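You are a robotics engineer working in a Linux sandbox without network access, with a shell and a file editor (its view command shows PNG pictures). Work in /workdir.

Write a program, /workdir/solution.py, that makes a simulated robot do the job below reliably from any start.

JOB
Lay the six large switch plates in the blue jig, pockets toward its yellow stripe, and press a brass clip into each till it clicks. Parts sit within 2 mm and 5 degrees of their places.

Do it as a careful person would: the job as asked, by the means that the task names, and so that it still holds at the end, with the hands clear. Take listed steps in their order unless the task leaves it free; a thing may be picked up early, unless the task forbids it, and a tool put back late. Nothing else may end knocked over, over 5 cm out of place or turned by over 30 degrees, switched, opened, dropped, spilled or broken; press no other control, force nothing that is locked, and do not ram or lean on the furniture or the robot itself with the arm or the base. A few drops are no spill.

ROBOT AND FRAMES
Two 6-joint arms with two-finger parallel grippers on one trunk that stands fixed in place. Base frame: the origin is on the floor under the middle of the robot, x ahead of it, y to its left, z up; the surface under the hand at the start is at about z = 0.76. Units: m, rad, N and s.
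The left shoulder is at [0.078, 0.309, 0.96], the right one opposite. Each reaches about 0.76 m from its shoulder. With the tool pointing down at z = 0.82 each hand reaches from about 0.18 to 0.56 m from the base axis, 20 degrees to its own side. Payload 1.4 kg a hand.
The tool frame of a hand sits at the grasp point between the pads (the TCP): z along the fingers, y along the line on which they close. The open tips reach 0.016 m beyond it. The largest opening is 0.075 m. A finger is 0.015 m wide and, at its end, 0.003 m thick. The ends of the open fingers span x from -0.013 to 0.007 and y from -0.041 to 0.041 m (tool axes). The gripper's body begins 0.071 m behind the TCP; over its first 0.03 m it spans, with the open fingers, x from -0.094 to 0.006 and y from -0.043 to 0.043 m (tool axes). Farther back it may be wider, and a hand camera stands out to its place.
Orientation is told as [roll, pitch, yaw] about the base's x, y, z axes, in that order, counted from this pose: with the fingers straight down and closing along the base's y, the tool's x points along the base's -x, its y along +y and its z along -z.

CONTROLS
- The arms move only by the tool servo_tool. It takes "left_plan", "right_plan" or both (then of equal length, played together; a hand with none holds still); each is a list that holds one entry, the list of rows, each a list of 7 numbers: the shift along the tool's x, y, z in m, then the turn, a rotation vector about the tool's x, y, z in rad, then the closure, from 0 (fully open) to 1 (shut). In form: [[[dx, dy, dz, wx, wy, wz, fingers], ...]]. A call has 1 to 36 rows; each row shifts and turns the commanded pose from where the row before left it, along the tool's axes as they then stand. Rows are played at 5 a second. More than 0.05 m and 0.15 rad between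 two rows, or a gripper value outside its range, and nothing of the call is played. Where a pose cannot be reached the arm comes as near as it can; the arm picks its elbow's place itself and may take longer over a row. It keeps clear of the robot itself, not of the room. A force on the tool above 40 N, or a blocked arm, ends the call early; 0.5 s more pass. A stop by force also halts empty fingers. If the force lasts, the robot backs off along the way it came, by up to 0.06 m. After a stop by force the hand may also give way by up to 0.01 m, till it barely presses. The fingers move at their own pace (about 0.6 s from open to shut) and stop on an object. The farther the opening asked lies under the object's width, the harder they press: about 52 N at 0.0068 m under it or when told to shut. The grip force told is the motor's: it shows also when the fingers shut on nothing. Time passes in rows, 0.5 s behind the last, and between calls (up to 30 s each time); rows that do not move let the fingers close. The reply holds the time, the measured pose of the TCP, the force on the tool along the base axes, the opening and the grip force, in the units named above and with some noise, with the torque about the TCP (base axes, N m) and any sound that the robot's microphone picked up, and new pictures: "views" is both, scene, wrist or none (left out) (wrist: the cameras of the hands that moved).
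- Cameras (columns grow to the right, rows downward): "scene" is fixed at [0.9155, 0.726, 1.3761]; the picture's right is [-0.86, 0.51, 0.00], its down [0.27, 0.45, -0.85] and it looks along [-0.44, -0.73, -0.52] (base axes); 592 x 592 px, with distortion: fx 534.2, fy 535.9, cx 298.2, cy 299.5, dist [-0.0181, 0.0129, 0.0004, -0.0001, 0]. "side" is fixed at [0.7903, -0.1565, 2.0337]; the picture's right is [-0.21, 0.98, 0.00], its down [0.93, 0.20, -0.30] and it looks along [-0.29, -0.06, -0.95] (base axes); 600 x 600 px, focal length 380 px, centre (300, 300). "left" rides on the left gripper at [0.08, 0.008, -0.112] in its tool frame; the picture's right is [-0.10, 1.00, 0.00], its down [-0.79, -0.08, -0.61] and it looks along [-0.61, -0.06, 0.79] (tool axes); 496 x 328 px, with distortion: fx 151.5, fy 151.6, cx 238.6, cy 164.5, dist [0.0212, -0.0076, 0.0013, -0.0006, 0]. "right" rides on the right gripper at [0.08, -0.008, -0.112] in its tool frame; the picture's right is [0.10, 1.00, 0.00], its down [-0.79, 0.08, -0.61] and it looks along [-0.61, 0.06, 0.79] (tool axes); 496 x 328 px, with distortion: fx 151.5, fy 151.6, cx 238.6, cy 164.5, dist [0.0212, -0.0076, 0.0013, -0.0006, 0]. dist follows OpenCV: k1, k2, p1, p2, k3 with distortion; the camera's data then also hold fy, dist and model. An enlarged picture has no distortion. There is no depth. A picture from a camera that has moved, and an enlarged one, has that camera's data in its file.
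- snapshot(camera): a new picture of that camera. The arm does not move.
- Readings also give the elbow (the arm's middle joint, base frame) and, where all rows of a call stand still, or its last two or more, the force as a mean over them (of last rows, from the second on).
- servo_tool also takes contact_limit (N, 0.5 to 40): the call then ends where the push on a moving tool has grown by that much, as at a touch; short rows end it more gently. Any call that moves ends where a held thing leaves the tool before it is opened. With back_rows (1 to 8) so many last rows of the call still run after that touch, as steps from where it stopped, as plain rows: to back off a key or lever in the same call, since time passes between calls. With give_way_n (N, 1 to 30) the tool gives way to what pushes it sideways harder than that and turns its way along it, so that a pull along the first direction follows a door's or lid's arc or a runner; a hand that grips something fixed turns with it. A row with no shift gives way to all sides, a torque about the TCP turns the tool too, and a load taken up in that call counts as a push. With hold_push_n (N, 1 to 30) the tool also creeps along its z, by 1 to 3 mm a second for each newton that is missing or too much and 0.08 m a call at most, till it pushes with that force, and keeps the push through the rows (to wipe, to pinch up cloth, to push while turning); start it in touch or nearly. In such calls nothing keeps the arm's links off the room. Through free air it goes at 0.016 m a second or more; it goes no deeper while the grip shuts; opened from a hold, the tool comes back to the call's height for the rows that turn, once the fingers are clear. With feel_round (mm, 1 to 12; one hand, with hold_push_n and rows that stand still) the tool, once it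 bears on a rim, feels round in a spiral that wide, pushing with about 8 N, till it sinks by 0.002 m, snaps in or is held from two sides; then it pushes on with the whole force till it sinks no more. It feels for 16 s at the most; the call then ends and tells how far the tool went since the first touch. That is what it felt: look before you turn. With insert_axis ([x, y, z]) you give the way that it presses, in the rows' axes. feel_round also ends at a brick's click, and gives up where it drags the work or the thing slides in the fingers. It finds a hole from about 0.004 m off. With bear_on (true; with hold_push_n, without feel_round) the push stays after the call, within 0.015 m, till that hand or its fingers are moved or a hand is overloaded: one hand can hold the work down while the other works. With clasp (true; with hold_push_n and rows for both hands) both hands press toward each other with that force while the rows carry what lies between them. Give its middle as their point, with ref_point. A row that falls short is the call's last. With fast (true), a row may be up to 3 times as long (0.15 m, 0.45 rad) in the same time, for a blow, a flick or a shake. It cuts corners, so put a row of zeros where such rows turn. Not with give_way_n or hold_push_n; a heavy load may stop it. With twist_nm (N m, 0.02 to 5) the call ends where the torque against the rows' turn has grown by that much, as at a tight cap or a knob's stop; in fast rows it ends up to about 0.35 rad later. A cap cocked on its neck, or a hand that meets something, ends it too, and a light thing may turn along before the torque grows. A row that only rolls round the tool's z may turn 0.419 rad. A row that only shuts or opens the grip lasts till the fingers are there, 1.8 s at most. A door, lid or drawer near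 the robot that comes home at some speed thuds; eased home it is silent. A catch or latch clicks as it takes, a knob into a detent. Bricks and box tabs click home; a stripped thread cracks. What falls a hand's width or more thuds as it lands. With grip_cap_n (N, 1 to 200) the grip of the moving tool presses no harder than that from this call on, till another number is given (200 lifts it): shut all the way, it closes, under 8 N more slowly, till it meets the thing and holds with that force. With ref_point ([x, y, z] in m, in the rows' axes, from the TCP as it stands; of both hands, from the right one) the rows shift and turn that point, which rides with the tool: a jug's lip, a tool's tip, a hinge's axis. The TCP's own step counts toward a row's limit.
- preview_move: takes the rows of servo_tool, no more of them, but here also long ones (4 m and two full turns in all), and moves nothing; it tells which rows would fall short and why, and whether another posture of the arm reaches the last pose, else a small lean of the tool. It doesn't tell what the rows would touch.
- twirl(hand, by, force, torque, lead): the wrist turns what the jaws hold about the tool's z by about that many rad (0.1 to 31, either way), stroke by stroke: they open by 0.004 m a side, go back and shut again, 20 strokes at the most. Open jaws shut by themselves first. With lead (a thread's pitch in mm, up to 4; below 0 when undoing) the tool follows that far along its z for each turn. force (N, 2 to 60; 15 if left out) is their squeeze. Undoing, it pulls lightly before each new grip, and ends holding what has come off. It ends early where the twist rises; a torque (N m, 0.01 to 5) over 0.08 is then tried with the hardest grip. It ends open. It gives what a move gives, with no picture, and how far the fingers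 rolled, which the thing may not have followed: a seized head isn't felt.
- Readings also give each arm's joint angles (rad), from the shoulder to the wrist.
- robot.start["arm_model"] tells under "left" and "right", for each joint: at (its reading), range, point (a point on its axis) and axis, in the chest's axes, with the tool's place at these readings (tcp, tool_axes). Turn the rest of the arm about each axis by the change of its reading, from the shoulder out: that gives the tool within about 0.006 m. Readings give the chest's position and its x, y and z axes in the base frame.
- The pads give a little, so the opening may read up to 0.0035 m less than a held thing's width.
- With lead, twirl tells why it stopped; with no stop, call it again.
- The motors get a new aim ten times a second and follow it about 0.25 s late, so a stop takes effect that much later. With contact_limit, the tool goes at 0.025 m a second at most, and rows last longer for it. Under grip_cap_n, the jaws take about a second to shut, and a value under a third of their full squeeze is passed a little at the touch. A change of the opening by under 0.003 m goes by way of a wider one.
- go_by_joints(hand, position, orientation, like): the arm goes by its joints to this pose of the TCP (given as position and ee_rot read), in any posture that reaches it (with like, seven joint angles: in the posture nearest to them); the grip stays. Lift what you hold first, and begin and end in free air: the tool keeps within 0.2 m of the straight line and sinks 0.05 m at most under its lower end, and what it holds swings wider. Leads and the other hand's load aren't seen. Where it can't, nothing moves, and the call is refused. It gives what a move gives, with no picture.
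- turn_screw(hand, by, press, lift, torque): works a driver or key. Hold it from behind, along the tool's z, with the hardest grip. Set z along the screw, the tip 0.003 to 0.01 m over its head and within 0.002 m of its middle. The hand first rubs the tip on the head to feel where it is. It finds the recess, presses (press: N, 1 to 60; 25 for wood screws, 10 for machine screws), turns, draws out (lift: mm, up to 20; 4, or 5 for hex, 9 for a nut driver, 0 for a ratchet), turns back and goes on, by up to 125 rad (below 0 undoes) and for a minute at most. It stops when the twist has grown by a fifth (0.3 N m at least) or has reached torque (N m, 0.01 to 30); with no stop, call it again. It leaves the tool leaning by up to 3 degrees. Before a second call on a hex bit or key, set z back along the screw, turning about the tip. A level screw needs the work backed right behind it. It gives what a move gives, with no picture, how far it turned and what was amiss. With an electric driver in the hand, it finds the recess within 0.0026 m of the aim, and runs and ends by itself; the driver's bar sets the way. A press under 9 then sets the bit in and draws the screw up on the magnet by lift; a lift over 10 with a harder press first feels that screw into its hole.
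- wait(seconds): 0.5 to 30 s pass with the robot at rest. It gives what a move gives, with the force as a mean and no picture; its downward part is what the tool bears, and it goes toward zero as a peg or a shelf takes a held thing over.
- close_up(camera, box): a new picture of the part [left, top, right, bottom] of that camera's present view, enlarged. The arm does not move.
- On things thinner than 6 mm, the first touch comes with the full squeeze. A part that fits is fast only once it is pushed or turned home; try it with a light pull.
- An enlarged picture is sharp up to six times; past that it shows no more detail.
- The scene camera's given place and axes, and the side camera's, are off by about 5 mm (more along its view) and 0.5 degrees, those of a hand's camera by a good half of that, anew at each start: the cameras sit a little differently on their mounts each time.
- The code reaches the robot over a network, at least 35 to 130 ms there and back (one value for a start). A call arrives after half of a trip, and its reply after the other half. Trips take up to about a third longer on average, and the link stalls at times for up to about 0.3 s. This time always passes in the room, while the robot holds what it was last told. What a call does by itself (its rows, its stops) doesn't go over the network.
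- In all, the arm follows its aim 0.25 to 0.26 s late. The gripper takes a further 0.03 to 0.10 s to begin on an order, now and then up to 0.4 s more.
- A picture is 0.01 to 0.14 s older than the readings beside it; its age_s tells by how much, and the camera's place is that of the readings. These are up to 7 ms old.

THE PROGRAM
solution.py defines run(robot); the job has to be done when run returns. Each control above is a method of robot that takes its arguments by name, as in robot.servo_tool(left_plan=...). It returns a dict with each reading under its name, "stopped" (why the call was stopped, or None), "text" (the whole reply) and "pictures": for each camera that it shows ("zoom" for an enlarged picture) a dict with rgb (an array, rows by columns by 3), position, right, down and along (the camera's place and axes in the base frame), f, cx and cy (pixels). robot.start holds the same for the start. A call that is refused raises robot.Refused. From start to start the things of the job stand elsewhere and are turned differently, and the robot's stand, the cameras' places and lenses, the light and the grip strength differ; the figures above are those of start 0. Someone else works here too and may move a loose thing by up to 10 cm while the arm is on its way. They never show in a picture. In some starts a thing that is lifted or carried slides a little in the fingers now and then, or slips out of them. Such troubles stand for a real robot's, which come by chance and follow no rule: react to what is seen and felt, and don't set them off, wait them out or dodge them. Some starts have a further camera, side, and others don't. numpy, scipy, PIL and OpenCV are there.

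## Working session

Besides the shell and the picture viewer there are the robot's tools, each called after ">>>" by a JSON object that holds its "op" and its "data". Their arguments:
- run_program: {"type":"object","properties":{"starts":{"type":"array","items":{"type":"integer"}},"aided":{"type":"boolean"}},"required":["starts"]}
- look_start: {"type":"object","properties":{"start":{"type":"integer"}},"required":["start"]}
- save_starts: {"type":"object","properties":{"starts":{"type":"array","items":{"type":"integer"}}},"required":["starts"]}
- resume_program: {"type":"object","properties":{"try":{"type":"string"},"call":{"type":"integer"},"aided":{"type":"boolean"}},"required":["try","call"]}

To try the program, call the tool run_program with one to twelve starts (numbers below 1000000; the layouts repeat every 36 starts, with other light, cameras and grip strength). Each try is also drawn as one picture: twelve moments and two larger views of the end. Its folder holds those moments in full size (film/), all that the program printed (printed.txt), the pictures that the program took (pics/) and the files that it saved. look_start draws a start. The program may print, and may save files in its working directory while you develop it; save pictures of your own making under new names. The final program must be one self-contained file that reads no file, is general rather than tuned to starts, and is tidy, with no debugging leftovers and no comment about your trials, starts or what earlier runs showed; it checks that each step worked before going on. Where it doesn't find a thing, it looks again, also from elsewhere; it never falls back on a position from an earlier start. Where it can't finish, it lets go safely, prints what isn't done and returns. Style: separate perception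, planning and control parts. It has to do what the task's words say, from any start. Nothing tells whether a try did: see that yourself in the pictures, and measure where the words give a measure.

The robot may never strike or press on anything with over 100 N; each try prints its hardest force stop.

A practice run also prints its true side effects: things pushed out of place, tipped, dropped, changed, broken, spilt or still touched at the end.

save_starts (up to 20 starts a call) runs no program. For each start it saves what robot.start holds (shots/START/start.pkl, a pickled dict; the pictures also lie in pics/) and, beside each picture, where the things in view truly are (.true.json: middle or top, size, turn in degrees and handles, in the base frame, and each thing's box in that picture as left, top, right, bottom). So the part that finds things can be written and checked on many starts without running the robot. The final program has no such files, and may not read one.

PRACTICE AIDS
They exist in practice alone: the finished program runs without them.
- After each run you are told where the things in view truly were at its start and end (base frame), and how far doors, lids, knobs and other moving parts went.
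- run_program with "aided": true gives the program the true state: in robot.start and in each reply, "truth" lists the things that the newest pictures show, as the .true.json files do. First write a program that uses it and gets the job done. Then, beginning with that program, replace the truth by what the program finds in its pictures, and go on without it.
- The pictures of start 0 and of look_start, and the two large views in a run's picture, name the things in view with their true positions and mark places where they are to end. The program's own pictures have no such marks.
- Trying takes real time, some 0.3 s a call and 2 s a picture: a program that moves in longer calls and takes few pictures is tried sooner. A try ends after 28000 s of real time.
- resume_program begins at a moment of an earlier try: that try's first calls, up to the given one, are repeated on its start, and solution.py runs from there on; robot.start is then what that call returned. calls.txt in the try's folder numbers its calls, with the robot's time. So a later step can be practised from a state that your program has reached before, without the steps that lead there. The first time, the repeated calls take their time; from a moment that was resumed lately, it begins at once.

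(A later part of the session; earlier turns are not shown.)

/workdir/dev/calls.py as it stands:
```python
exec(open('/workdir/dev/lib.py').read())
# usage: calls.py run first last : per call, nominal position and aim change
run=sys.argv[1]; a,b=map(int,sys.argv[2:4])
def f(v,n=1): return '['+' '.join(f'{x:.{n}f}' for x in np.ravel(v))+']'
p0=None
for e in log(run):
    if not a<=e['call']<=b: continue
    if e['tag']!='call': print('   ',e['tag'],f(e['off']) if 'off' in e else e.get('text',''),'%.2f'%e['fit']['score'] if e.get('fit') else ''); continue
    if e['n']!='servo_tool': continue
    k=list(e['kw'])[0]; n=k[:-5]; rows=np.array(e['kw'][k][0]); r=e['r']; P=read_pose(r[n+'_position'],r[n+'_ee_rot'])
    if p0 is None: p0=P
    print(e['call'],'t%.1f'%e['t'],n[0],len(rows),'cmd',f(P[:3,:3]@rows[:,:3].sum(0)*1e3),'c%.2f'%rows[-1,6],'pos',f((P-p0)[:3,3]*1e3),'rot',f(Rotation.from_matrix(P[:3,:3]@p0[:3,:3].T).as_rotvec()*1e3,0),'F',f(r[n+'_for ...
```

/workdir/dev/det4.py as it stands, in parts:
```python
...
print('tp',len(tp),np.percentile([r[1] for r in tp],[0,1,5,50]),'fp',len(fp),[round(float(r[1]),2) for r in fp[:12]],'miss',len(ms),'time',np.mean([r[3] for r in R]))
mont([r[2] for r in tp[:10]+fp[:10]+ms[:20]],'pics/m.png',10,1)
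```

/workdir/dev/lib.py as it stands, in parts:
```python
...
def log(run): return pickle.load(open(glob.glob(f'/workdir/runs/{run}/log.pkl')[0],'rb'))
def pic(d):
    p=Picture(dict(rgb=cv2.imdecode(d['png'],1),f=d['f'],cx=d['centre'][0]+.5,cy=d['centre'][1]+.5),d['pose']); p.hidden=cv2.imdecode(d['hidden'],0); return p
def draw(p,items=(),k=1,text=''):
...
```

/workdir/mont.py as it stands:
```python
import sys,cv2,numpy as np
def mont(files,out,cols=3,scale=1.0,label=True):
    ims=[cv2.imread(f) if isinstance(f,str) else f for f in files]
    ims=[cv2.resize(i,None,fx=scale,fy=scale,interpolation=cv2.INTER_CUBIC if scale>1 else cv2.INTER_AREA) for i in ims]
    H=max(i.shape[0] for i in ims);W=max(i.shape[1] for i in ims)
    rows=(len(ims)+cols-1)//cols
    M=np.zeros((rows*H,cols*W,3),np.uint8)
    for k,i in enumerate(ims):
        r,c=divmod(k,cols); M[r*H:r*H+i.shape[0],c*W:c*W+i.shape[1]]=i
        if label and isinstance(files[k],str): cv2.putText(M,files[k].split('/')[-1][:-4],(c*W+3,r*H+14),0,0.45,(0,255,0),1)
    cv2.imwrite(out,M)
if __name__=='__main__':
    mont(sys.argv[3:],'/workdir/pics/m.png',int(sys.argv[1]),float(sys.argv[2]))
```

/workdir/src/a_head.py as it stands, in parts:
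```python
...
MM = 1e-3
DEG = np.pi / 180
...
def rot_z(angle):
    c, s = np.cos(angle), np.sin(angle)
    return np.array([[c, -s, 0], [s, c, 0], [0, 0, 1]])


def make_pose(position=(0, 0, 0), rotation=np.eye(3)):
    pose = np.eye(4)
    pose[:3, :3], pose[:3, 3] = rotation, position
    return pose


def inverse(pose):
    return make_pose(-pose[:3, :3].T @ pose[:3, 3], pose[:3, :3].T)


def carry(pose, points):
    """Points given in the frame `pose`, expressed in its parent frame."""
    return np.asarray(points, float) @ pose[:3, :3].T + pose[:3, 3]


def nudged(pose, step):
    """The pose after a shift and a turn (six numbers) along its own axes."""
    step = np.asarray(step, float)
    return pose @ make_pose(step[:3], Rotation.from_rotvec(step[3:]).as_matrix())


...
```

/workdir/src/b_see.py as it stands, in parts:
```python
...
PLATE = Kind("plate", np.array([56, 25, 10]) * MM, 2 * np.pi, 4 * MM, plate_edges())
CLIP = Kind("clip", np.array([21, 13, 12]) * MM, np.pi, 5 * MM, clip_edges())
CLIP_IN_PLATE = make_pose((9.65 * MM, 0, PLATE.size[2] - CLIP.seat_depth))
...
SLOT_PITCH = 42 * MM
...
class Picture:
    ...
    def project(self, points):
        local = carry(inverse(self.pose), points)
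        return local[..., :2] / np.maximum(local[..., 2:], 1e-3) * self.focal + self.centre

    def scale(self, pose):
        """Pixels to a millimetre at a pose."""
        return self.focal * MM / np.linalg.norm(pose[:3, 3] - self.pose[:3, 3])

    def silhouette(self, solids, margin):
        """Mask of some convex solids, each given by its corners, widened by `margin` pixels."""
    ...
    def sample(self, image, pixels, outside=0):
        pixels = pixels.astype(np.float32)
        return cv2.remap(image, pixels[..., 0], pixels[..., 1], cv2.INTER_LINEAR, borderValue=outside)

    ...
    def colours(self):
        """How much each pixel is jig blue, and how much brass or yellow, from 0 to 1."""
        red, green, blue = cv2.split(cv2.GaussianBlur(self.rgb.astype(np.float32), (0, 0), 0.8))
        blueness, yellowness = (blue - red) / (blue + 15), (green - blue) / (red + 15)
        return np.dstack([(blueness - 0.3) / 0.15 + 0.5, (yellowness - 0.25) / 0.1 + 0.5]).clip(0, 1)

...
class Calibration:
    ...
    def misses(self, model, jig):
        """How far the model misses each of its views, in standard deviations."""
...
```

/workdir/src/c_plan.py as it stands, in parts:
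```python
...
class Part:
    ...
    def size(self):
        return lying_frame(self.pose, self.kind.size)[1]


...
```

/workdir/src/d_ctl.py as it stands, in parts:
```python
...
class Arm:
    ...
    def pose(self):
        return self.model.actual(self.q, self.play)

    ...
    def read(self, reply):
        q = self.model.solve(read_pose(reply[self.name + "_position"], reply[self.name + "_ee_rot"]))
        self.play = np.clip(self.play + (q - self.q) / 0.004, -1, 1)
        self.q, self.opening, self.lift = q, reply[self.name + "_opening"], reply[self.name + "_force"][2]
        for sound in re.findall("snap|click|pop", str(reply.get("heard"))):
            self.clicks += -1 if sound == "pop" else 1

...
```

```bash
cd /workdir && cat > dev/appr.py <<'EOF'
exec(open('/workdir/dev/lib.py').read())
S=[]
for run in sys.argv[1:]:
    stage=None
    for e in log(run):
        t=e['tag']
        if t=='move': stage='floor'; mv=e
        if t=='floor': stage='grip'
        if t=='grip': stage='seat'
        if t=='approach' and stage:
            if e['attempt']==0: S.append(dict(stage=stage,q=e['q'][2],m=[],tr=[],run=run,call=e['call']))
            S[-1]['m'].append(e['miss']*1e3); S[-1]['tr'].append(rot_z(-e['q'][0])@e['trim']*1e3)
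np.set_printoptions(precision=2)
for st in ('floor','grip','seat'):
  for lo,hi in ((-2,-.45),(-.45,2)):
    s=[x for x in S if x['stage']==st and lo<x['q']<=hi]
    if not s: continue
    print(st,lo,hi,len(s),'tries',np.bincount([len(x['m']) for x in s]),'first',np.mean([x['m'][0] for x in s],0),np.std([x['m'][0] for x in s],0))
    for k in (1,2,3):
        u=[x for x in s if len(x['m'])>k]
        if len(u)>5:
            a=np.array([x['m'][k-1] for x in u]); b=np.array([x['m'][k] for x in u]); d=np.array([x['tr'][k]-x['tr'][k-1] for x in u])
            print('   ',k,len(u),'mean',b.mean(0),'sd',b.std(0),'slope',np.array([np.polyfit(a[:,i],b[:,i],1)[0] for i in range(3)]))
print('trim z',np.percentile([x['tr'][0][2] for x in S],[5,50,95]))
EOF
python3 dev/appr.py $(ls runs | grep -E '^01[89]')
```

```text
floor -2 -0.45 126 tries [ 0 85 26  9  3  3] first [-1.44  0.01 -1.  ] [1.67 1.03 1.27]
    1 41 mean [-0.02 -0.11  0.33] sd [2.23 0.75 2.31] slope [-0.29  0.25 -0.14]
    2 15 mean [-0.05 -0.11 -0.42] sd [2.18 0.53 2.81] slope [-0.35  0.36 -0.06]
    3 6 mean [ 0.64 -0.44 -1.29] sd [2.48 0.52 2.34] slope [-0.54  0.59 -0.18]
floor -0.45 2 164 tries [  0 150   9   5] first [-0.3   0.03 -0.44] [1.36 0.82 0.85]
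    1 14 mean [0.99 0.39 0.84] sd [2.06 0.87 1.31] slope [-0.48  0.05 -0.46]
grip -2 -0.45 124 tries [ 0 49 34 21  7 13] first [-0.68 -0.09 -0.85] [1.91 0.9  1.8 ]
    1 75 mean [ 0.01 -0.04  0.4 ] sd [1.87 0.69 1.79] slope [-0.36  0.51 -0.06]
    2 41 mean [ 0.13 -0.09 -0.15] sd [1.17 0.54 1.62] slope [-0.22  0.25  0.16]
    3 20 mean [ 0.08 -0.13 -0.13] sd [1.57 0.52 2.07] slope [-0.13 -0.01  0.32]
grip -0.45 2 152 tries [ 0 99 35  9  6  3] first [-0.34  0.04 -0.34] [1.19 0.86 0.92]
    1 53 mean [0.11 0.17 0.38] sd [1.51 0.58 0.93] slope [-0.33  0.44 -0.12]
    2 18 mean [-0.43 -0.21  0.3 ] sd [1.75 0.56 1.38] slope [-0.4   0.14 -0.76]
    3 9 mean [ 0.4  -0.1   0.42] sd [1.2  0.74 0.56] slope [-0.1   0.37 -0.12]
seat -2 -0.45 14 tries [0 2 4 5 3] first [-1.88 -0.97 -1.09] [1.23 1.26 1.63]
    1 12 mean [ 0.61 -0.27  0.57] sd [1.4  0.9  1.49] slope [-0.48  0.43 -0.72]
    2 8 mean [0.6  0.28 0.45] sd [1.12 0.59 1.17] slope [-0.61 -0.28 -0.45]
seat -0.45 2 345 tries [  0 106 191  31  17] first [ 0.61 -0.08  0.94] [1.73 1.7  1.46]
    1 239 mean [-0.02  0.04  0.08] sd [1.14 0.83 0.95] slope [-0.12  0.21  0.02]
    2 48 mean [ 0.07  0.15 -0.23] sd [1.85 0.59 1.36] slope [-0.6   0.01  0.13]
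    3 17 mean [0.44 0.01 0.17] sd [1.29 0.73 1.57] slope [-0.28  0.59 -0.13]
trim z [-2.83  0.12  2.49]
```

```bash
cd /workdir && cat > dev/insp.py <<'EOF'
exec(open('/workdir/dev/lib.py').read())
def f(v,n=1): return '['+' '.join(f'{x:.{n}f}' for x in np.ravel(v))+']'
ims=[]; A=[]
for run in sys.argv[1:]:
    for e in log(run):
        if e['tag']=='inspect' and e['kind']=='plate':
            A.append((e['fit']['score'],*e['off']))
            if e['fit']['score']<0.82 or abs(e['off'][:3]).max()>1.3:
                p=pic(e['picture']); ps=e['fit']['pose']; c=p.project(carry(ps,[(0,0,.006)]))[0]; k=260/(p.scale(ps)*80)
                im=cv2.getRectSubPix(draw(p,[(PLATE.edges,ps)],k),(260,260),tuple(map(float,c*k)))
                for i,t in enumerate((f"{run[4:]} {e['call']} s{e['slot']} {e['fit']['score']:.2f}",f(e['off'][:3])+f(e['off'][3:],0))): cv2.putText(im,t,(2,12+14*i),0,.42,(0,0,0),3); cv2.putText(im,t,(2,12+14*i),0,.42,(0,255,255))
                ims.append(im)
print(len(ims)); print(np.percentile(A,[2,10,50,90,98],axis=0)); mont(ims[:24],'pics/m.png',6,1)
EOF
python3 dev/insp.py 019_start{10,12,15,0,9,13,3,14}
```

```text
10
[[  0.179  -0.944  -0.851  -0.324 -38.534 -18.033 -13.951]
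 [  0.821  -0.679  -0.481  -0.027 -24.579 -10.376  -5.409]
 [  0.935  -0.177   0.005   0.343  11.06   -2.973  -0.121]
 [  1.      0.255   0.408   0.574  29.068   8.406   4.193]
 [  1.      0.407   0.505   0.751  61.727  21.459  12.009]]
```

View /workdir/pics/m.png

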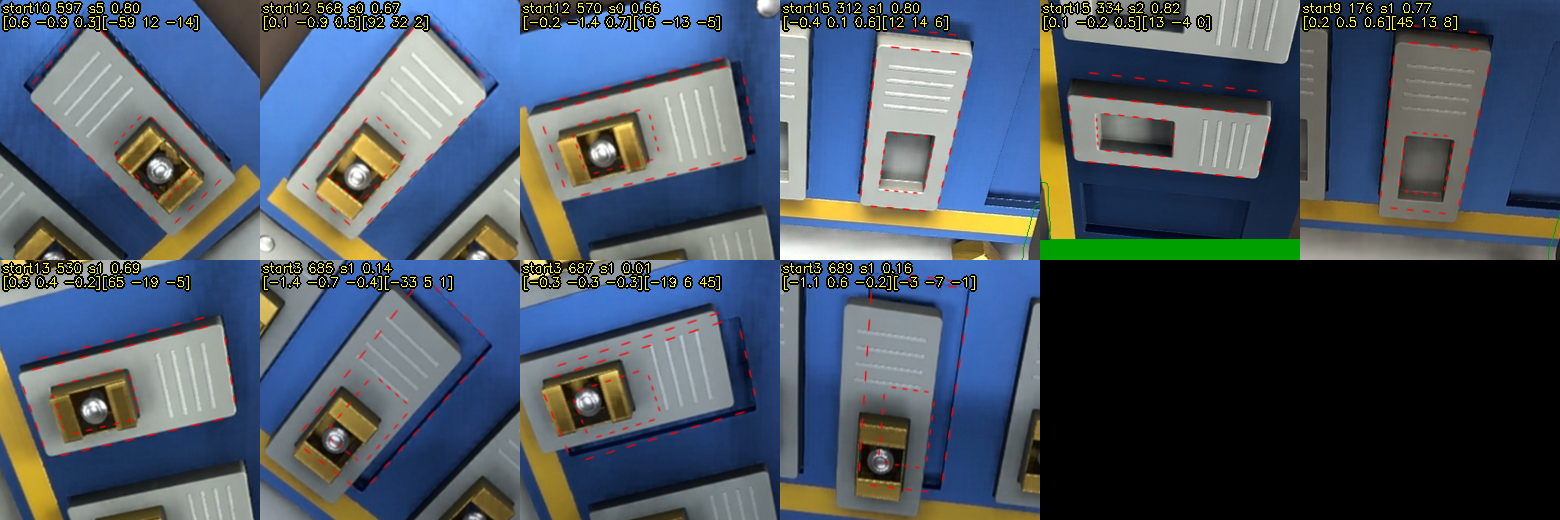

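```bash
cd /workdir && cat > dev/sil.py <<'EOF'
exec(open('/workdir/dev/lib.py').read())
def f(v,n=1): return '['+' '.join(f'{x:.{n}f}' for x in np.ravel(v))+']'
def outline_misses(picture, seat, covers):
    hidden = picture.hidden | picture.silhouette(covers, 4); backdrop = picture.colours.max(2); sight = carry(inverse(seat), picture.pose[:3, 3]); misses = []
    for axis, sign in itertools.product((0, 1), (-1, 1)):
        z = PLATE.seat_depth if sign * sight[axis] > PLATE.size[axis] / 2 else PLATE.size[2]
        for shares in ((-0.8, -0.6, -0.4), (0.4, 0.6, 0.8)):
            points = np.zeros((3, 25, 3)) + (0, 0, z)
            points[..., axis] = sign * (PLATE.size[axis] / 2 + np.linspace(-3, 3, 25) * MM)
            points[..., 1 - axis] = np.array(shares)[:, None] * PLATE.size[1 - axis] / 2
            pixels = picture.project(carry(seat, points)); shown = ~picture.sample(hidden, pixels, 1).any(1)
            misses.append(np.median((0.5 - picture.sample(backdrop, pixels).mean(1))[shown]) * 6 if shown.any() else np.nan)
    return np.array(misses)
if __name__=='__main__':
  ims=[]; A=[]
  for run in sys.argv[1:]:
    L=log(run); J=[e for e in L if e['tag']=='cal'][0]['jig']; clips=False
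    for e in L:
        if e['tag']=='move' and e['kind']=='clip': clips=True
        if e['tag']=='inspect' and e['kind']=='plate' and 'slot' in e:
            p=pic(e['picture']); off=e['off']/1e3; seat=e['fit']['pose']@inverse(nudged(np.eye(4),off))
            cov=[carry(seat@make_pose((0,k*SLOT_PITCH,0))@CLIP_IN_PLATE,CLIP.corners) for k in (-1,0,1)] if clips else []
            m=outline_misses(p,seat,cov); A.append(m); s=carry(inverse(seat),p.pose[:3,3])
            if np.nanmax(abs(m))>1.1:
                print(run,e['call'],e['slot'],'%.2f'%e['fit']['score'],f(m),f(s[:2]/s[2],2))
                c=p.project(carry(seat,[(0,0,.006)]))[0]; k=260/(p.scale(seat)*80)
                im=cv2.getRectSubPix(draw(p,[(PLATE.edges[PLATE.edges[:,2]>0.005],seat)],k),(260,260),tuple(map(float,c*k)))
                for i,t in enumerate((f"{run[4:]} {e['call']} s{e['slot']} {e['fit']['score']:.2f}",f(m))): cv2.putText(im,t,(2,12+14*i),0,.4,(0,0,0),3); cv2.putText(im,t,(2,12+14*i),0,.4,(0,255,255))
                ims.append(im)
  print(len(A),len(ims)); print(np.nanpercentile(A,[2,10,50,90,98],axis=0)); mont(ims[:24],'pics/m.png',6,1)
EOF
python3 dev/sil.py $(ls runs | grep -E '^019')
```

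```text
019_start0 590 0 1.00 [0.0 0.0 0.9 1.1 0.3 0.4 -0.4 -0.4] [-0.28 -0.10]
019_start0 596 3 1.00 [-0.1 -0.0 1.0 1.2 -0.2 -0.2 0.1 nan] [-0.22 -0.18]
019_start0 601 4 1.00 [0.2 0.2 1.5 1.0 0.1 nan -0.3 -0.2] [-0.23 0.18]
019_start0 603 5 1.00 [0.1 0.1 1.7 1.6 -0.2 nan 0.1 0.3] [-0.25 0.17]
019_start10 597 5 0.80 [-2.4 -2.4 2.5 3.0 0.2 nan -0.2 -0.5] [-0.22 0.19]
019_start12 568 0 0.67 [-2.2 -2.4 3.0 3.0 1.6 1.6 -1.0 nan] [-0.24 -0.19]
019_start12 570 0 0.66 [-2.1 -2.1 3.0 2.8 1.5 1.4 -0.5 nan] [-0.11 -0.30]
019_start12 579 3 1.00 [-0.2 -0.2 1.2 1.0 -0.7 nan 0.2 0.2] [-0.25 0.16]
019_start12 581 4 1.00 [-0.2 -0.2 1.3 1.1 0.4 nan -0.8 -0.7] [-0.27 0.12]
019_start13 526 0 1.00 [0.0 0.1 1.5 1.5 -0.0 -0.2 -0.0 nan] [-0.33 -0.20]
019_start15 639 0 1.00 [0.1 0.1 1.7 1.5 0.1 0.1 -0.4 nan] [-0.33 -0.22]
019_start15 641 1 0.94 [0.3 0.3 1.4 nan 0.5 0.4 -0.4 nan] [-0.40 -0.30]
019_start15 646 2 0.86 [-1.9 -2.3 3.0 3.0 0.1 nan -0.2 -0.8] [-0.32 0.21]
019_start15 648 2 0.96 [-1.8 -2.0 3.0 3.0 0.0 0.8 0.2 -0.2] [-0.43 -0.00]
019_start15 650 3 1.00 [0.1 0.0 0.8 1.3 -0.1 nan -0.2 -0.2] [-0.36 0.20]
019_start15 652 4 1.00 [0.2 0.1 1.3 1.2 -0.0 nan -0.1 -0.1] [-0.29 0.13]
019_start15 654 5 0.96 [0.2 0.2 1.4 1.2 -0.2 -0.1 0.2 0.3] [-0.30 0.10]
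019_start3 685 1 0.14 [-3.0 -3.0 -1.8 2.9 3.0 2.3 -3.0 nan] [-0.24 -0.18]
019_start3 687 1 0.01 [-3.0 -3.0 -0.3 3.0 3.0 3.0 -3.0 nan] [-0.10 -0.29]
019_start3 689 1 0.16 [-3.0 -3.0 -2.5 -1.9 3.0 1.2 -3.0 -3.0] [-0.30 -0.01]
019_start3 745 1 0.87 [-0.2 0.0 0.6 0.4 -1.3 -0.9 0.2 0.3] [0.00 -0.54]
019_start6 658 1 0.00 [-3.0 -3.0 -2.3 -2.2 -3.0 -3.0 -3.0 nan] [-0.24 -0.17]
019_start6 660 1 0.00 [-3.0 -3.0 -2.3 -2.3 -3.0 -3.0 -3.0 nan] [-0.11 -0.29]
019_start6 662 1 0.00 [-3.0 -3.0 -2.2 -2.2 -3.0 -3.0 -3.0 -3.0] [-0.31 0.00]
019_start6 673 5 1.00 [0.0 0.0 1.4 1.3 -0.1 nan -0.1 0.0] [-0.27 0.15]
019_start9 176 1 0.77 [0.0 -0.0 3.0 3.0 0.1 0.1 0.2 0.6] [-0.63 -0.11]
019_start9 535 0 1.00 [0.3 0.4 1.3 1.4 -0.1 -0.1 0.4 nan] [-0.31 -0.24]
019_start9 543 3 1.00 [-0.2 -0.2 1.6 1.7 -0.4 nan 0.1 0.2] [-0.28 0.14]
019_start9 547 5 1.00 [0.1 0.1 1.4 1.0 -0.2 -0.1 0.4 0.5] [-0.29 0.07]
123 29
[[-3.    -3.    -2.259 -2.071 -2.243 -3.    -3.    -1.015]
 [-0.238 -0.275 -0.251 -0.179 -0.521 -0.493 -0.493 -0.466]
 [ 0.119  0.13   0.426  0.481 -0.004 -0.031 -0.046 -0.053]
 [ 0.486  0.48   1.429  1.353  0.445  0.467  0.383  0.309]
 [ 0.634  0.678  3.     3.     2.397  1.567  0.66   0.559]]
```

View /workdir/pics/m.png

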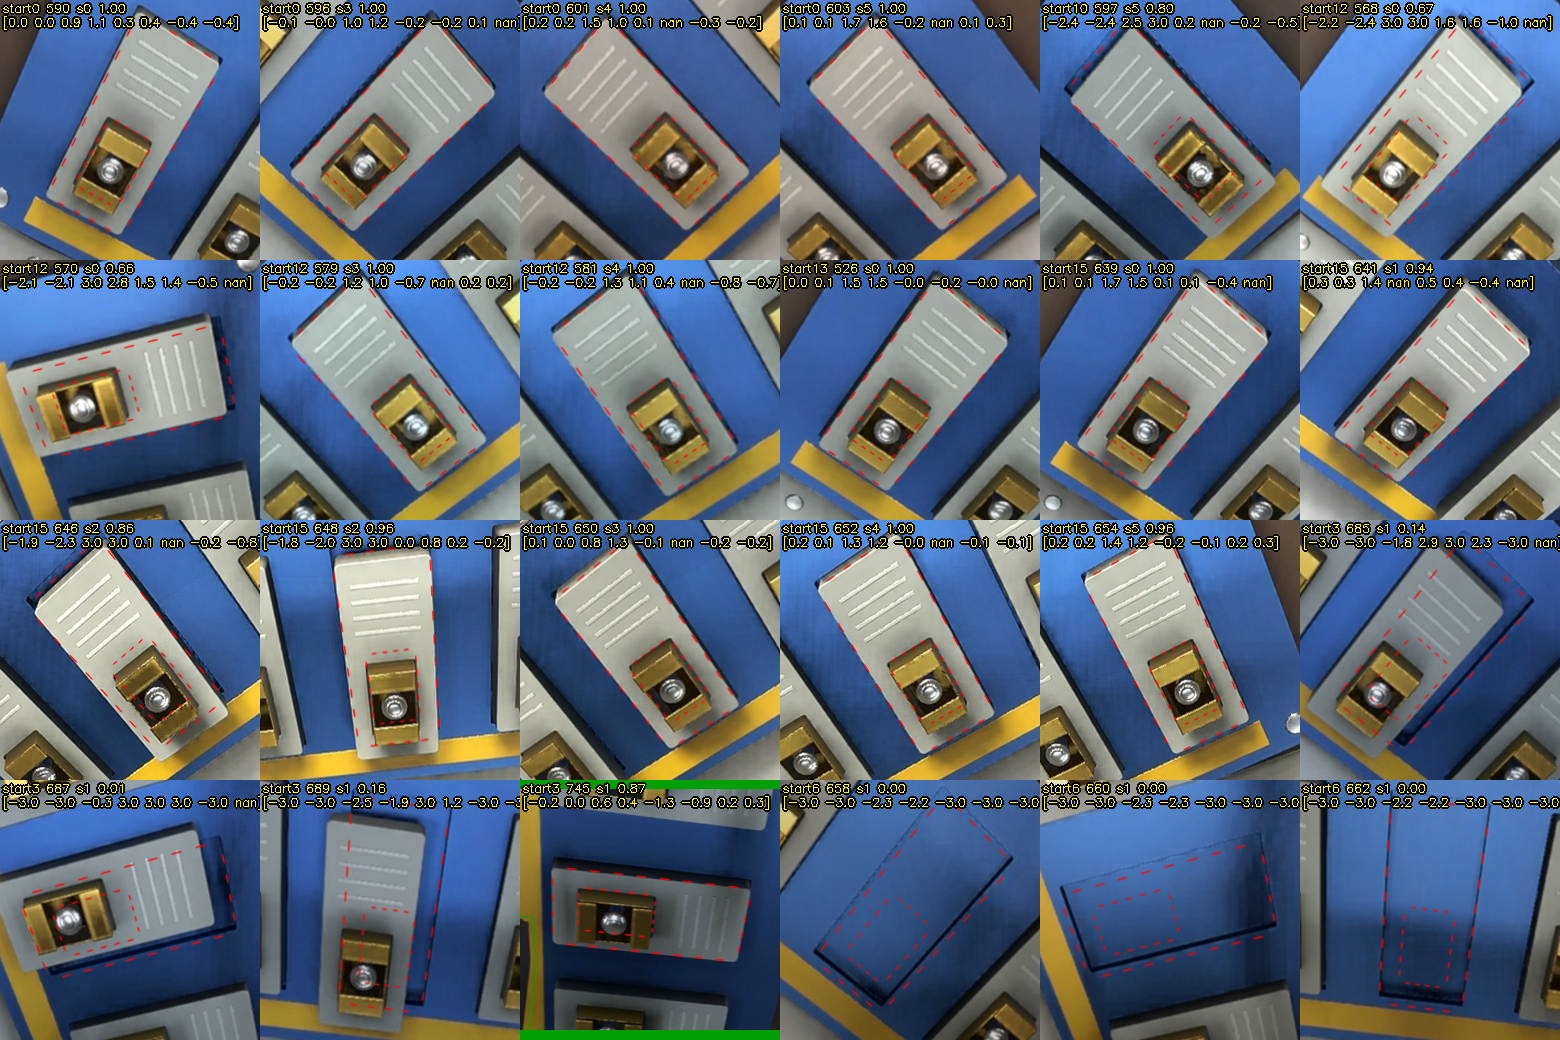

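```bash
cd /workdir && python3 dev/trace.py 019_start16 327 334 | cut -c1-900; python3 dev/calls.py 019_start16 322 331; python3 dev/trace.py 019_start14 227 285 | cut -c1-900;  python3 dev/trace.py 019_start15 205 292 | cut -c1-900; python3 dev/trace.py 019_start15 513 585 | cut -c1-700; python3 - <<'EOF'
exec(open('/workdir/dev/lib.py').read())
K={'plate':PLATE,'clip':CLIP}; ims=[]
for run,tags,a,b,n in (('019_start14',('hover','held'),239,262,4),('019_start15',('hover','held'),211,232,4),('019_start15',('hover',),513,562,4)):
    for e in [e for e in log(run) if e['tag'] in tags and a<=e['call']<=b][:n]:
        ims.append(draw(pic(e['picture']),[(K[e['kind']].edges,e['fit']['pose'])],0.8,f"{run} {e['call']} {e['tag']} {e['fit']['score']:.2f}"))
mont(ims,'pics/m.png',4,1)
EOF
```

```text
327 t796 clip r q0 t0 a0 g8.0 [0.249 0.078 0.761]>0 <329 right hand out of reach, approached as far as the arm can: row 6 (row 6: the arm would meet the robot's body; > 
  329 SETBACK the right arm stopped: out of reach <330 right hand out of reach, approached as far as the arm can: row 1 (row 1: the arm would meet the robot's body; > 
  330 SETBACK the right arm stopped: out of reach 
332 t815 clip r q2 t0 a0 g8.0 [0.249 0.078 0.762]>0 
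322 t786.8 r 2 cmd [0.0 0.0 0.0] c0.52 pos [0.0 0.0 0.0] rot [0 0 0] F [-1 -0 -0] o36.0  
323 t788.8 r 7 cmd [-5.0 -14.9 31.1] c0.52 pos [-6.5 -14.6 22.5] rot [-5 7 -3] F [4 4 -0] o36.0  
324 t789.8 r 2 cmd [0.5 4.4 23.4] c0.00 pos [-5.4 -13.1 42.7] rot [-10 12 -1] F [-0 -0 -1] o75.0  
    inspect [-0.4 0.3 0.5 21.7 3.0 -2.7] 0.93
326 t795.9 r 13 cmd [-146.4 -15.9 13.2] c0.00 pos [-134.2 63.2 61.5] rot [-63 101 1104] F [-1 -3 -1] o75.0  
    examine  
    move  
328 t802.9 r 23 cmd [20.6 -27.6 -10.6] c0.61 pos [-143.9 15.6 43.9] rot [-125 92 2512] F [1 2 -0] o29.4  
329 t804.7 r 7 cmd [3.4 18.4 -36.0] c0.61 pos [-140.2 30.5 18.9] rot [-132 97 2509] F [-0 -3 0] o29.4  
    setback the right arm stopped: out of reach 
330 t807.7 r 23 cmd [-26.3 3.3 39.3] c0.00 pos [-134.4 38.8 20.1] rot [-136 50 2504] F [0 -1 1] o74.9  
    setback the right arm stopped: out of reach 
331 t815.0 r 23 cmd [2.9 25.9 37.0] c0.00 pos [-139.2 57.6 56.0] rot [-64 112 608] F [-2 -3 -1] o75.1  

227 t547 plate r q1 t15 a0 g8.0 [0.541 -0.449 0.758]>2 hov 0.08[6.3 2.2 1.9] 
  230 SETBACK the plate is not under the hand 
  235 SETBACK a plate is no longer where it was 
239 t582 plate r q1 t21 a0 g8.0 [0.602 -0.482 0.758]>3 hov 0.90[-0.1 -2.1 -0.4] a[3.4 1.8 0.3]q-0.85 a[-0.3 -0.2 -1.1] a[0.7 -0.8 -0.6]q-0.88 grip[0.1 -1.4 -1.5] o-1.2 h0.45[0.2 -3.3 -0.1][-7 1 -1] j1.00[0.9 -1.2 -1.8] a[-1.2 -3.4 2.4]q0.44 a[-2.7 -0.7 -1.3] a[-0.2 0.7 -0.2] h0.51 IN[0.2 -5.9 1.3] h0.41 j0.92[1.9 -1.6 -0.3] a[1.9 1.7 -0.8]q0.43 a[1.0 1.9 0.8] a[-0.5 1.1 -0.7] h0.54 IN[0.2 -6.1 1.1] h0.35[-0.0 -4.8 -0.1][8 -1 1] j0.80[1.8 -0.7 -0.3] a[-1.4 0.3 -0.8]q0.30 h0.31 j0.85[2.1 -0.7 -0.5] IN[1.5 -0.3 4.5] h0.30 j0.93[2.4 -0.6 -0.6] a[-0.6 0.4 -0.4]q0.30 h0.37 j0.83[2.1 -1.4 -0.2] IN[1.6 -0.3 4.7] 

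  205 SETBACK the plate does not go into its seat 
211 t518 plate l q0 t0 a0 g8.0 [0.340 -0.029 0.762]>4 hov 1.00[0.0 -1.1 0.6] a[-0.6 0.1 -0.4]q-0.37 a[-1.1 -0.4 0.9]q-0.37 grip[-2.4 2.2 2.0] o-0.9 h0.82 j1.00[-1.8 -0.6 -1.7] a[1.0 2.1 1.3]q-0.19 a[-1.3 -0.8 -0.0] a[0.4 0.7 -0.4] h0.76[-1.1 0.1 -0.1][-0 5 3] IN[-1.9 0.3 4.3] h0.71 a[0.8 -1.8 0.3]q-0.19 a[0.5 0.7 -0.5] h0.71 IN[-1.8 0.1 3.9] h0.79 a[-1.3 0.9 -0.4]q-0.33 h0.71 IN[-1.2 0.2 3.3] h0.76 a[-0.1 1.4 -0.5]q-0.33 h0.71 IN[-1.1 0.2 3.0] 
  258 SETBACK the plate does not go into its seat 
263 t636 plate l q0 t0 a0 g8.0 [0.339 0.108 0.761]>5 hov 1.00[0.1 0.3 0.2] a[-1.2 -0.2 -0.7]q0.23 a[-1.1 -0.0 0.1]q0.23 grip[-0.8 0.7 0.1] o-1.2 h0.78[-3.9 -0.1 -0.0][0 16 -0] a[0.1 1.3 0.4]q-0.12 h0.59 IN[-4.1 0.4 0.9] h0.91[3.3 -0.0 0.1][-0 -6 1] a[-1.6 -0.4 0.8]q-0.07 a[0.3 1.4 -0.6] h0.71 IN[-0.6 0.3 1.5] insp0.83[-0.5 -0.3 0.4][-20 20 2] 

513 t1210 clip l q0 t15 a0 g8.0 [0.506 0.108 0.760]>1 hov 0.26[-3.1 -1.0 -3.3] 
  516 SETBACK the clip is not under the hand 
518 t1223 clip l q2 t0 a0 g8.0 [0.511 0.026 0.760]>4 hov 1.00[0.9 -1.4 -0.4] a[-2.3 1.2 -1.4]q-0.82 a[-2.2 1.7 0.8]q-0.82 a[2.1 -0.7 0.4] grip[1.5 -1.8 0.5] o-1.1 h0.79 a[5.9 0.8 2.6]q-0.00 a[-0.4 0.8 -1.6] h0.31 IN[0.5 -0.6 0.9] p10:1N p16:3N <537 heard: snap> p22:6Nclick insp0.81[0.2 -0.4 0.2][-25 -25 2] 
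546 t1282 clip l q0 t15 a0 g8.0 [0.507 0.108 0.760]>1 hov 0.27[-4.9 -1.3 0.7] 
  549 SETBACK the clip is not under the hand 
552 t1296 clip l q0 t15 a0 g8.0 [0.506 0.107 0.760]>1 hov 0.40[-6.9 0.2 1.3] 
  555 SETBACK the clip is not under the hand 
558 t1319 clip l q0 t15 a0 g8.0 [0.507 0.108 0.760]>1 hov 0.53[-6.7 -0.3 1.4] a[-0.3 -0.3 0.7]q-0.26 a[0.2 0.3 0.1]q-0.27 grip[0.1 0.4 0.4] o-1.2 h0.71[4.6 -0.1 0.0][0 -5 1] a[0.3 1.3 2.3]q-0.02 a[0.1 -0.7 -0.1] h0.93 IN[-0.8 4.6 4.8] h1.00 a[-0.8 -2.3 -1.3]q-0.03 a[1.1 -0.9 1.4] h0.78 IN[-0.7 0.5 0.8] p10:3N <583 heard: snap> p16:6Nclick 
```

View /workdir/pics/m.png

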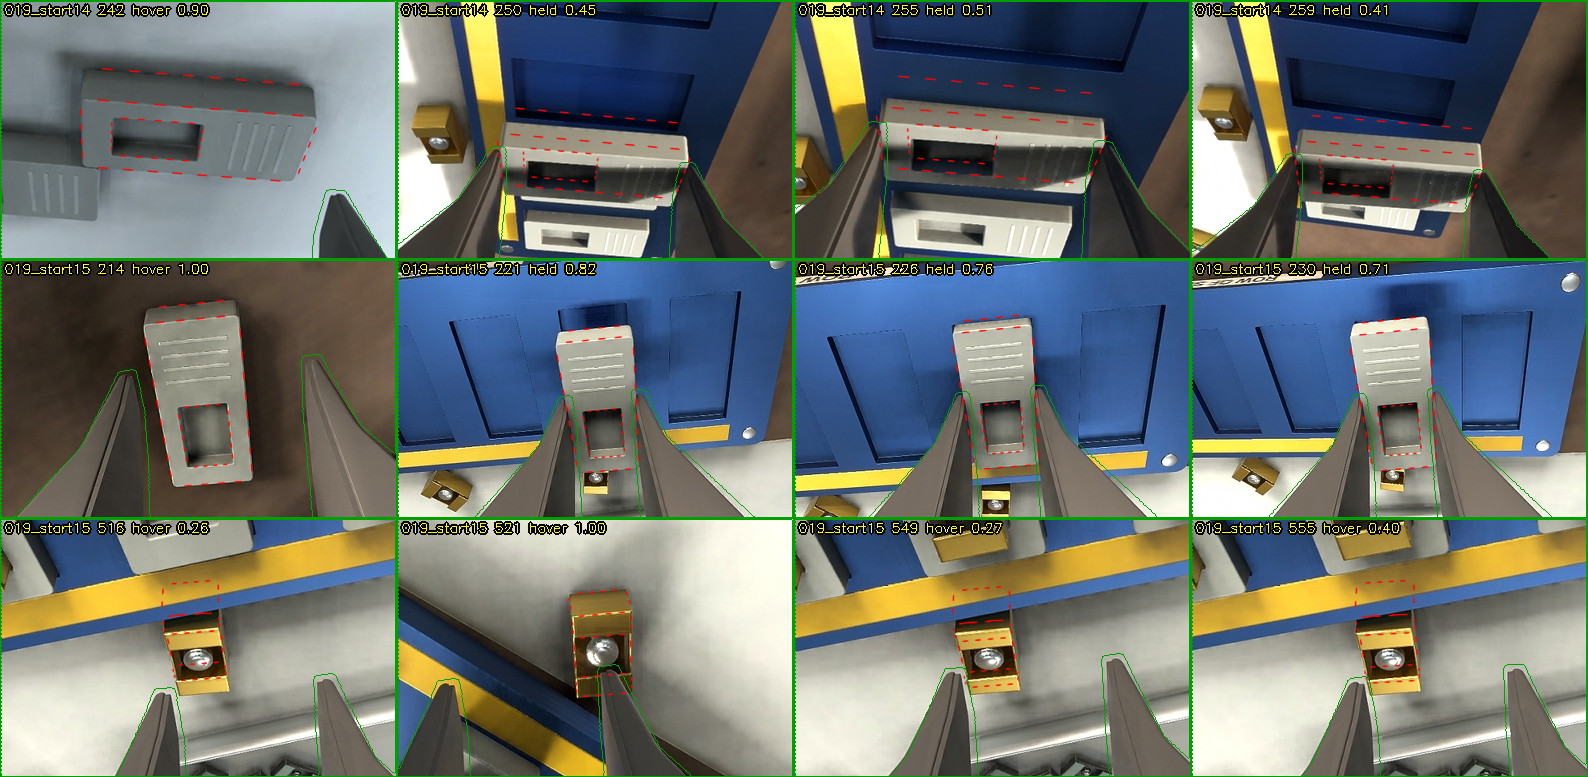

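```bash
cd /workdir && python3 dev/calls.py 019_start15 213 226; python3 - <<'EOF'
exec(open('/workdir/dev/lib.py').read())
rows=[]
for run in sorted(glob.glob('runs/019*')):
    run=run[5:]
    for e in log(run):
        t=e['tag']
        if t=='move': mv=e; n=0; fl=None
        if t=='floor': fl=e
        if t=='approach': ap=e
        if t=='grip': sink=(e['miss'][2]-ap['miss'][2])*1e3
        if t=='held': h=e
        if t=='inserted' and fl:
            n+=1; off=e['off']/1e3
            cam=h['picture']['pose'][:3,3]; s=h['fit']['pose'][:3,3]-cam; s=h['fit']['pose'][:3,:3].T@s; side=off[:2]-s[:2]/s[2]*off[2]
            if n==1 and abs(side).max()<1.1e-3: rows.append((sink,off[2]*1e3-0.9-0.04*mv['grasp'][1]/DEG,fl['rise']*1e3,fl['lift'],int(run.split('start')[1]),mv['call']))
R=np.array(rows); np.set_printoptions(precision=1); print(R[(abs(R[:,0])>0.5)|(abs(R[:,1])>1.1)]); print(np.polyfit(R[:,0],R[:,1],1))
EOF
```

```text
213 t524.2 l 7 cmd [3.2 -20.5 -36.8] c0.45 pos [0.0 0.0 0.0] rot [0 0 0] F [-2 2 -0] o40.8  
    hover  1.00
215 t527.0 l 9 cmd [5.9 -15.6 -22.3] c0.45 pos [6.6 -16.8 -21.1] rot [-7 -0 2] F [-2 2 0] o40.8  
    approach  
216 t528.8 l 6 cmd [-0.1 8.8 -17.0] c0.45 pos [7.5 -14.3 -28.4] rot [-4 -1 4] F [-2 1 5] o40.8  
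    floor  
217 t530.1 l 3 cmd [-4.5 -0.6 35.6] c0.45 pos [3.7 -12.8 -13.9] rot [-0 3 0] F [3 -3 0] o40.8  
218 t533.3 l 13 cmd [5.6 -7.9 -19.4] c0.45 pos [7.9 -17.0 -23.2] rot [-6 -3 2] F [-2 3 1] o40.8  
    approach  
219 t534.7 l 3 cmd [0.0 0.0 0.0] c1.00 pos [9.6 -18.7 -24.1] rot [-15 -10 2] F [1 -1 2] o24.1  
    grip  
220 t537.6 l 11 cmd [37.2 179.1 28.8] c1.00 pos [120.3 127.6 5.6] rot [8 -8 808] F [-5 3 0] o24.1  
    held  0.82
    track  1.00
222 t540.9 l 12 cmd [4.0 -7.0 -13.0] c1.00 pos [122.7 122.8 -7.9] rot [-146 -7 802] F [-2 0 -0] o24.1  
    approach  
223 t544.8 l 16 cmd [2.0 2.6 0.6] c1.00 pos [125.2 125.1 -7.7] rot [-140 -9 800] F [-3 0 0] o24.1  
    approach  
224 t548.6 l 16 cmd [-1.8 -1.4 0.4] c1.00 pos [123.0 123.5 -6.4] rot [-146 -2 799] F [-3 0 0] o23.9  
    approach  
225 t555.1 l 29 cmd [-11.3 10.7 -13.0] c1.00 pos [119.9 126.2 -14.1] rot [-18 -14 803] F [-3 1 3] o23.9  
    held  0.76
    track  0.97
    inserted [-1.9 0.3 4.3 -13.8 -10.8 -0.9] 
[[ -0.8   1.2  -0.4   4.1   0.  196. ]
 [ -1.1  -1.2  -1.    7.3   0.  351. ]
 [ -0.5  -0.7   1.7   6.9   0.  504. ]
 [ -1.2  -0.9   1.7   5.4   0.  559. ]
 [  0.7   0.1   0.9   4.9  10.  393. ]
 [ -0.1   1.1  -0.7   5.   12.  168. ]
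 [  0.7  -0.1  -0.3   4.9  12.  193. ]
 [ -0.9   0.6  -1.2   3.9  12.  265. ]
 [  0.7  -0.1  -1.    5.6  14.  173. ]
 [ -0.    1.7  -1.1   6.1  15.  153. ]
 [  1.1   3.4  -0.8   4.8  15.  211. ]
 [ -0.1   1.1   1.5   5.2  15.  293. ]
 [  0.5  -0.4  -0.1   4.6  16.  367. ]
 [ -0.7   1.6   1.5   5.5   3.  267. ]
 [ -1.7   0.2   1.4   3.9   3.  349. ]
 [  0.5  -0.8   0.7   8.7   3.  540. ]
 [  2.7  -0.9   2.7   4.8   3.  629. ]
 [ -0.5  -0.9  -1.2   5.    6.  192. ]
 [  0.6   0.6   1.7   6.4   6.  306. ]
 [ -0.7   0.2  -0.4   8.6   9.  233. ]
 [  0.1  -1.6   1.    5.9   9.  452. ]]
[0. 0.]
```

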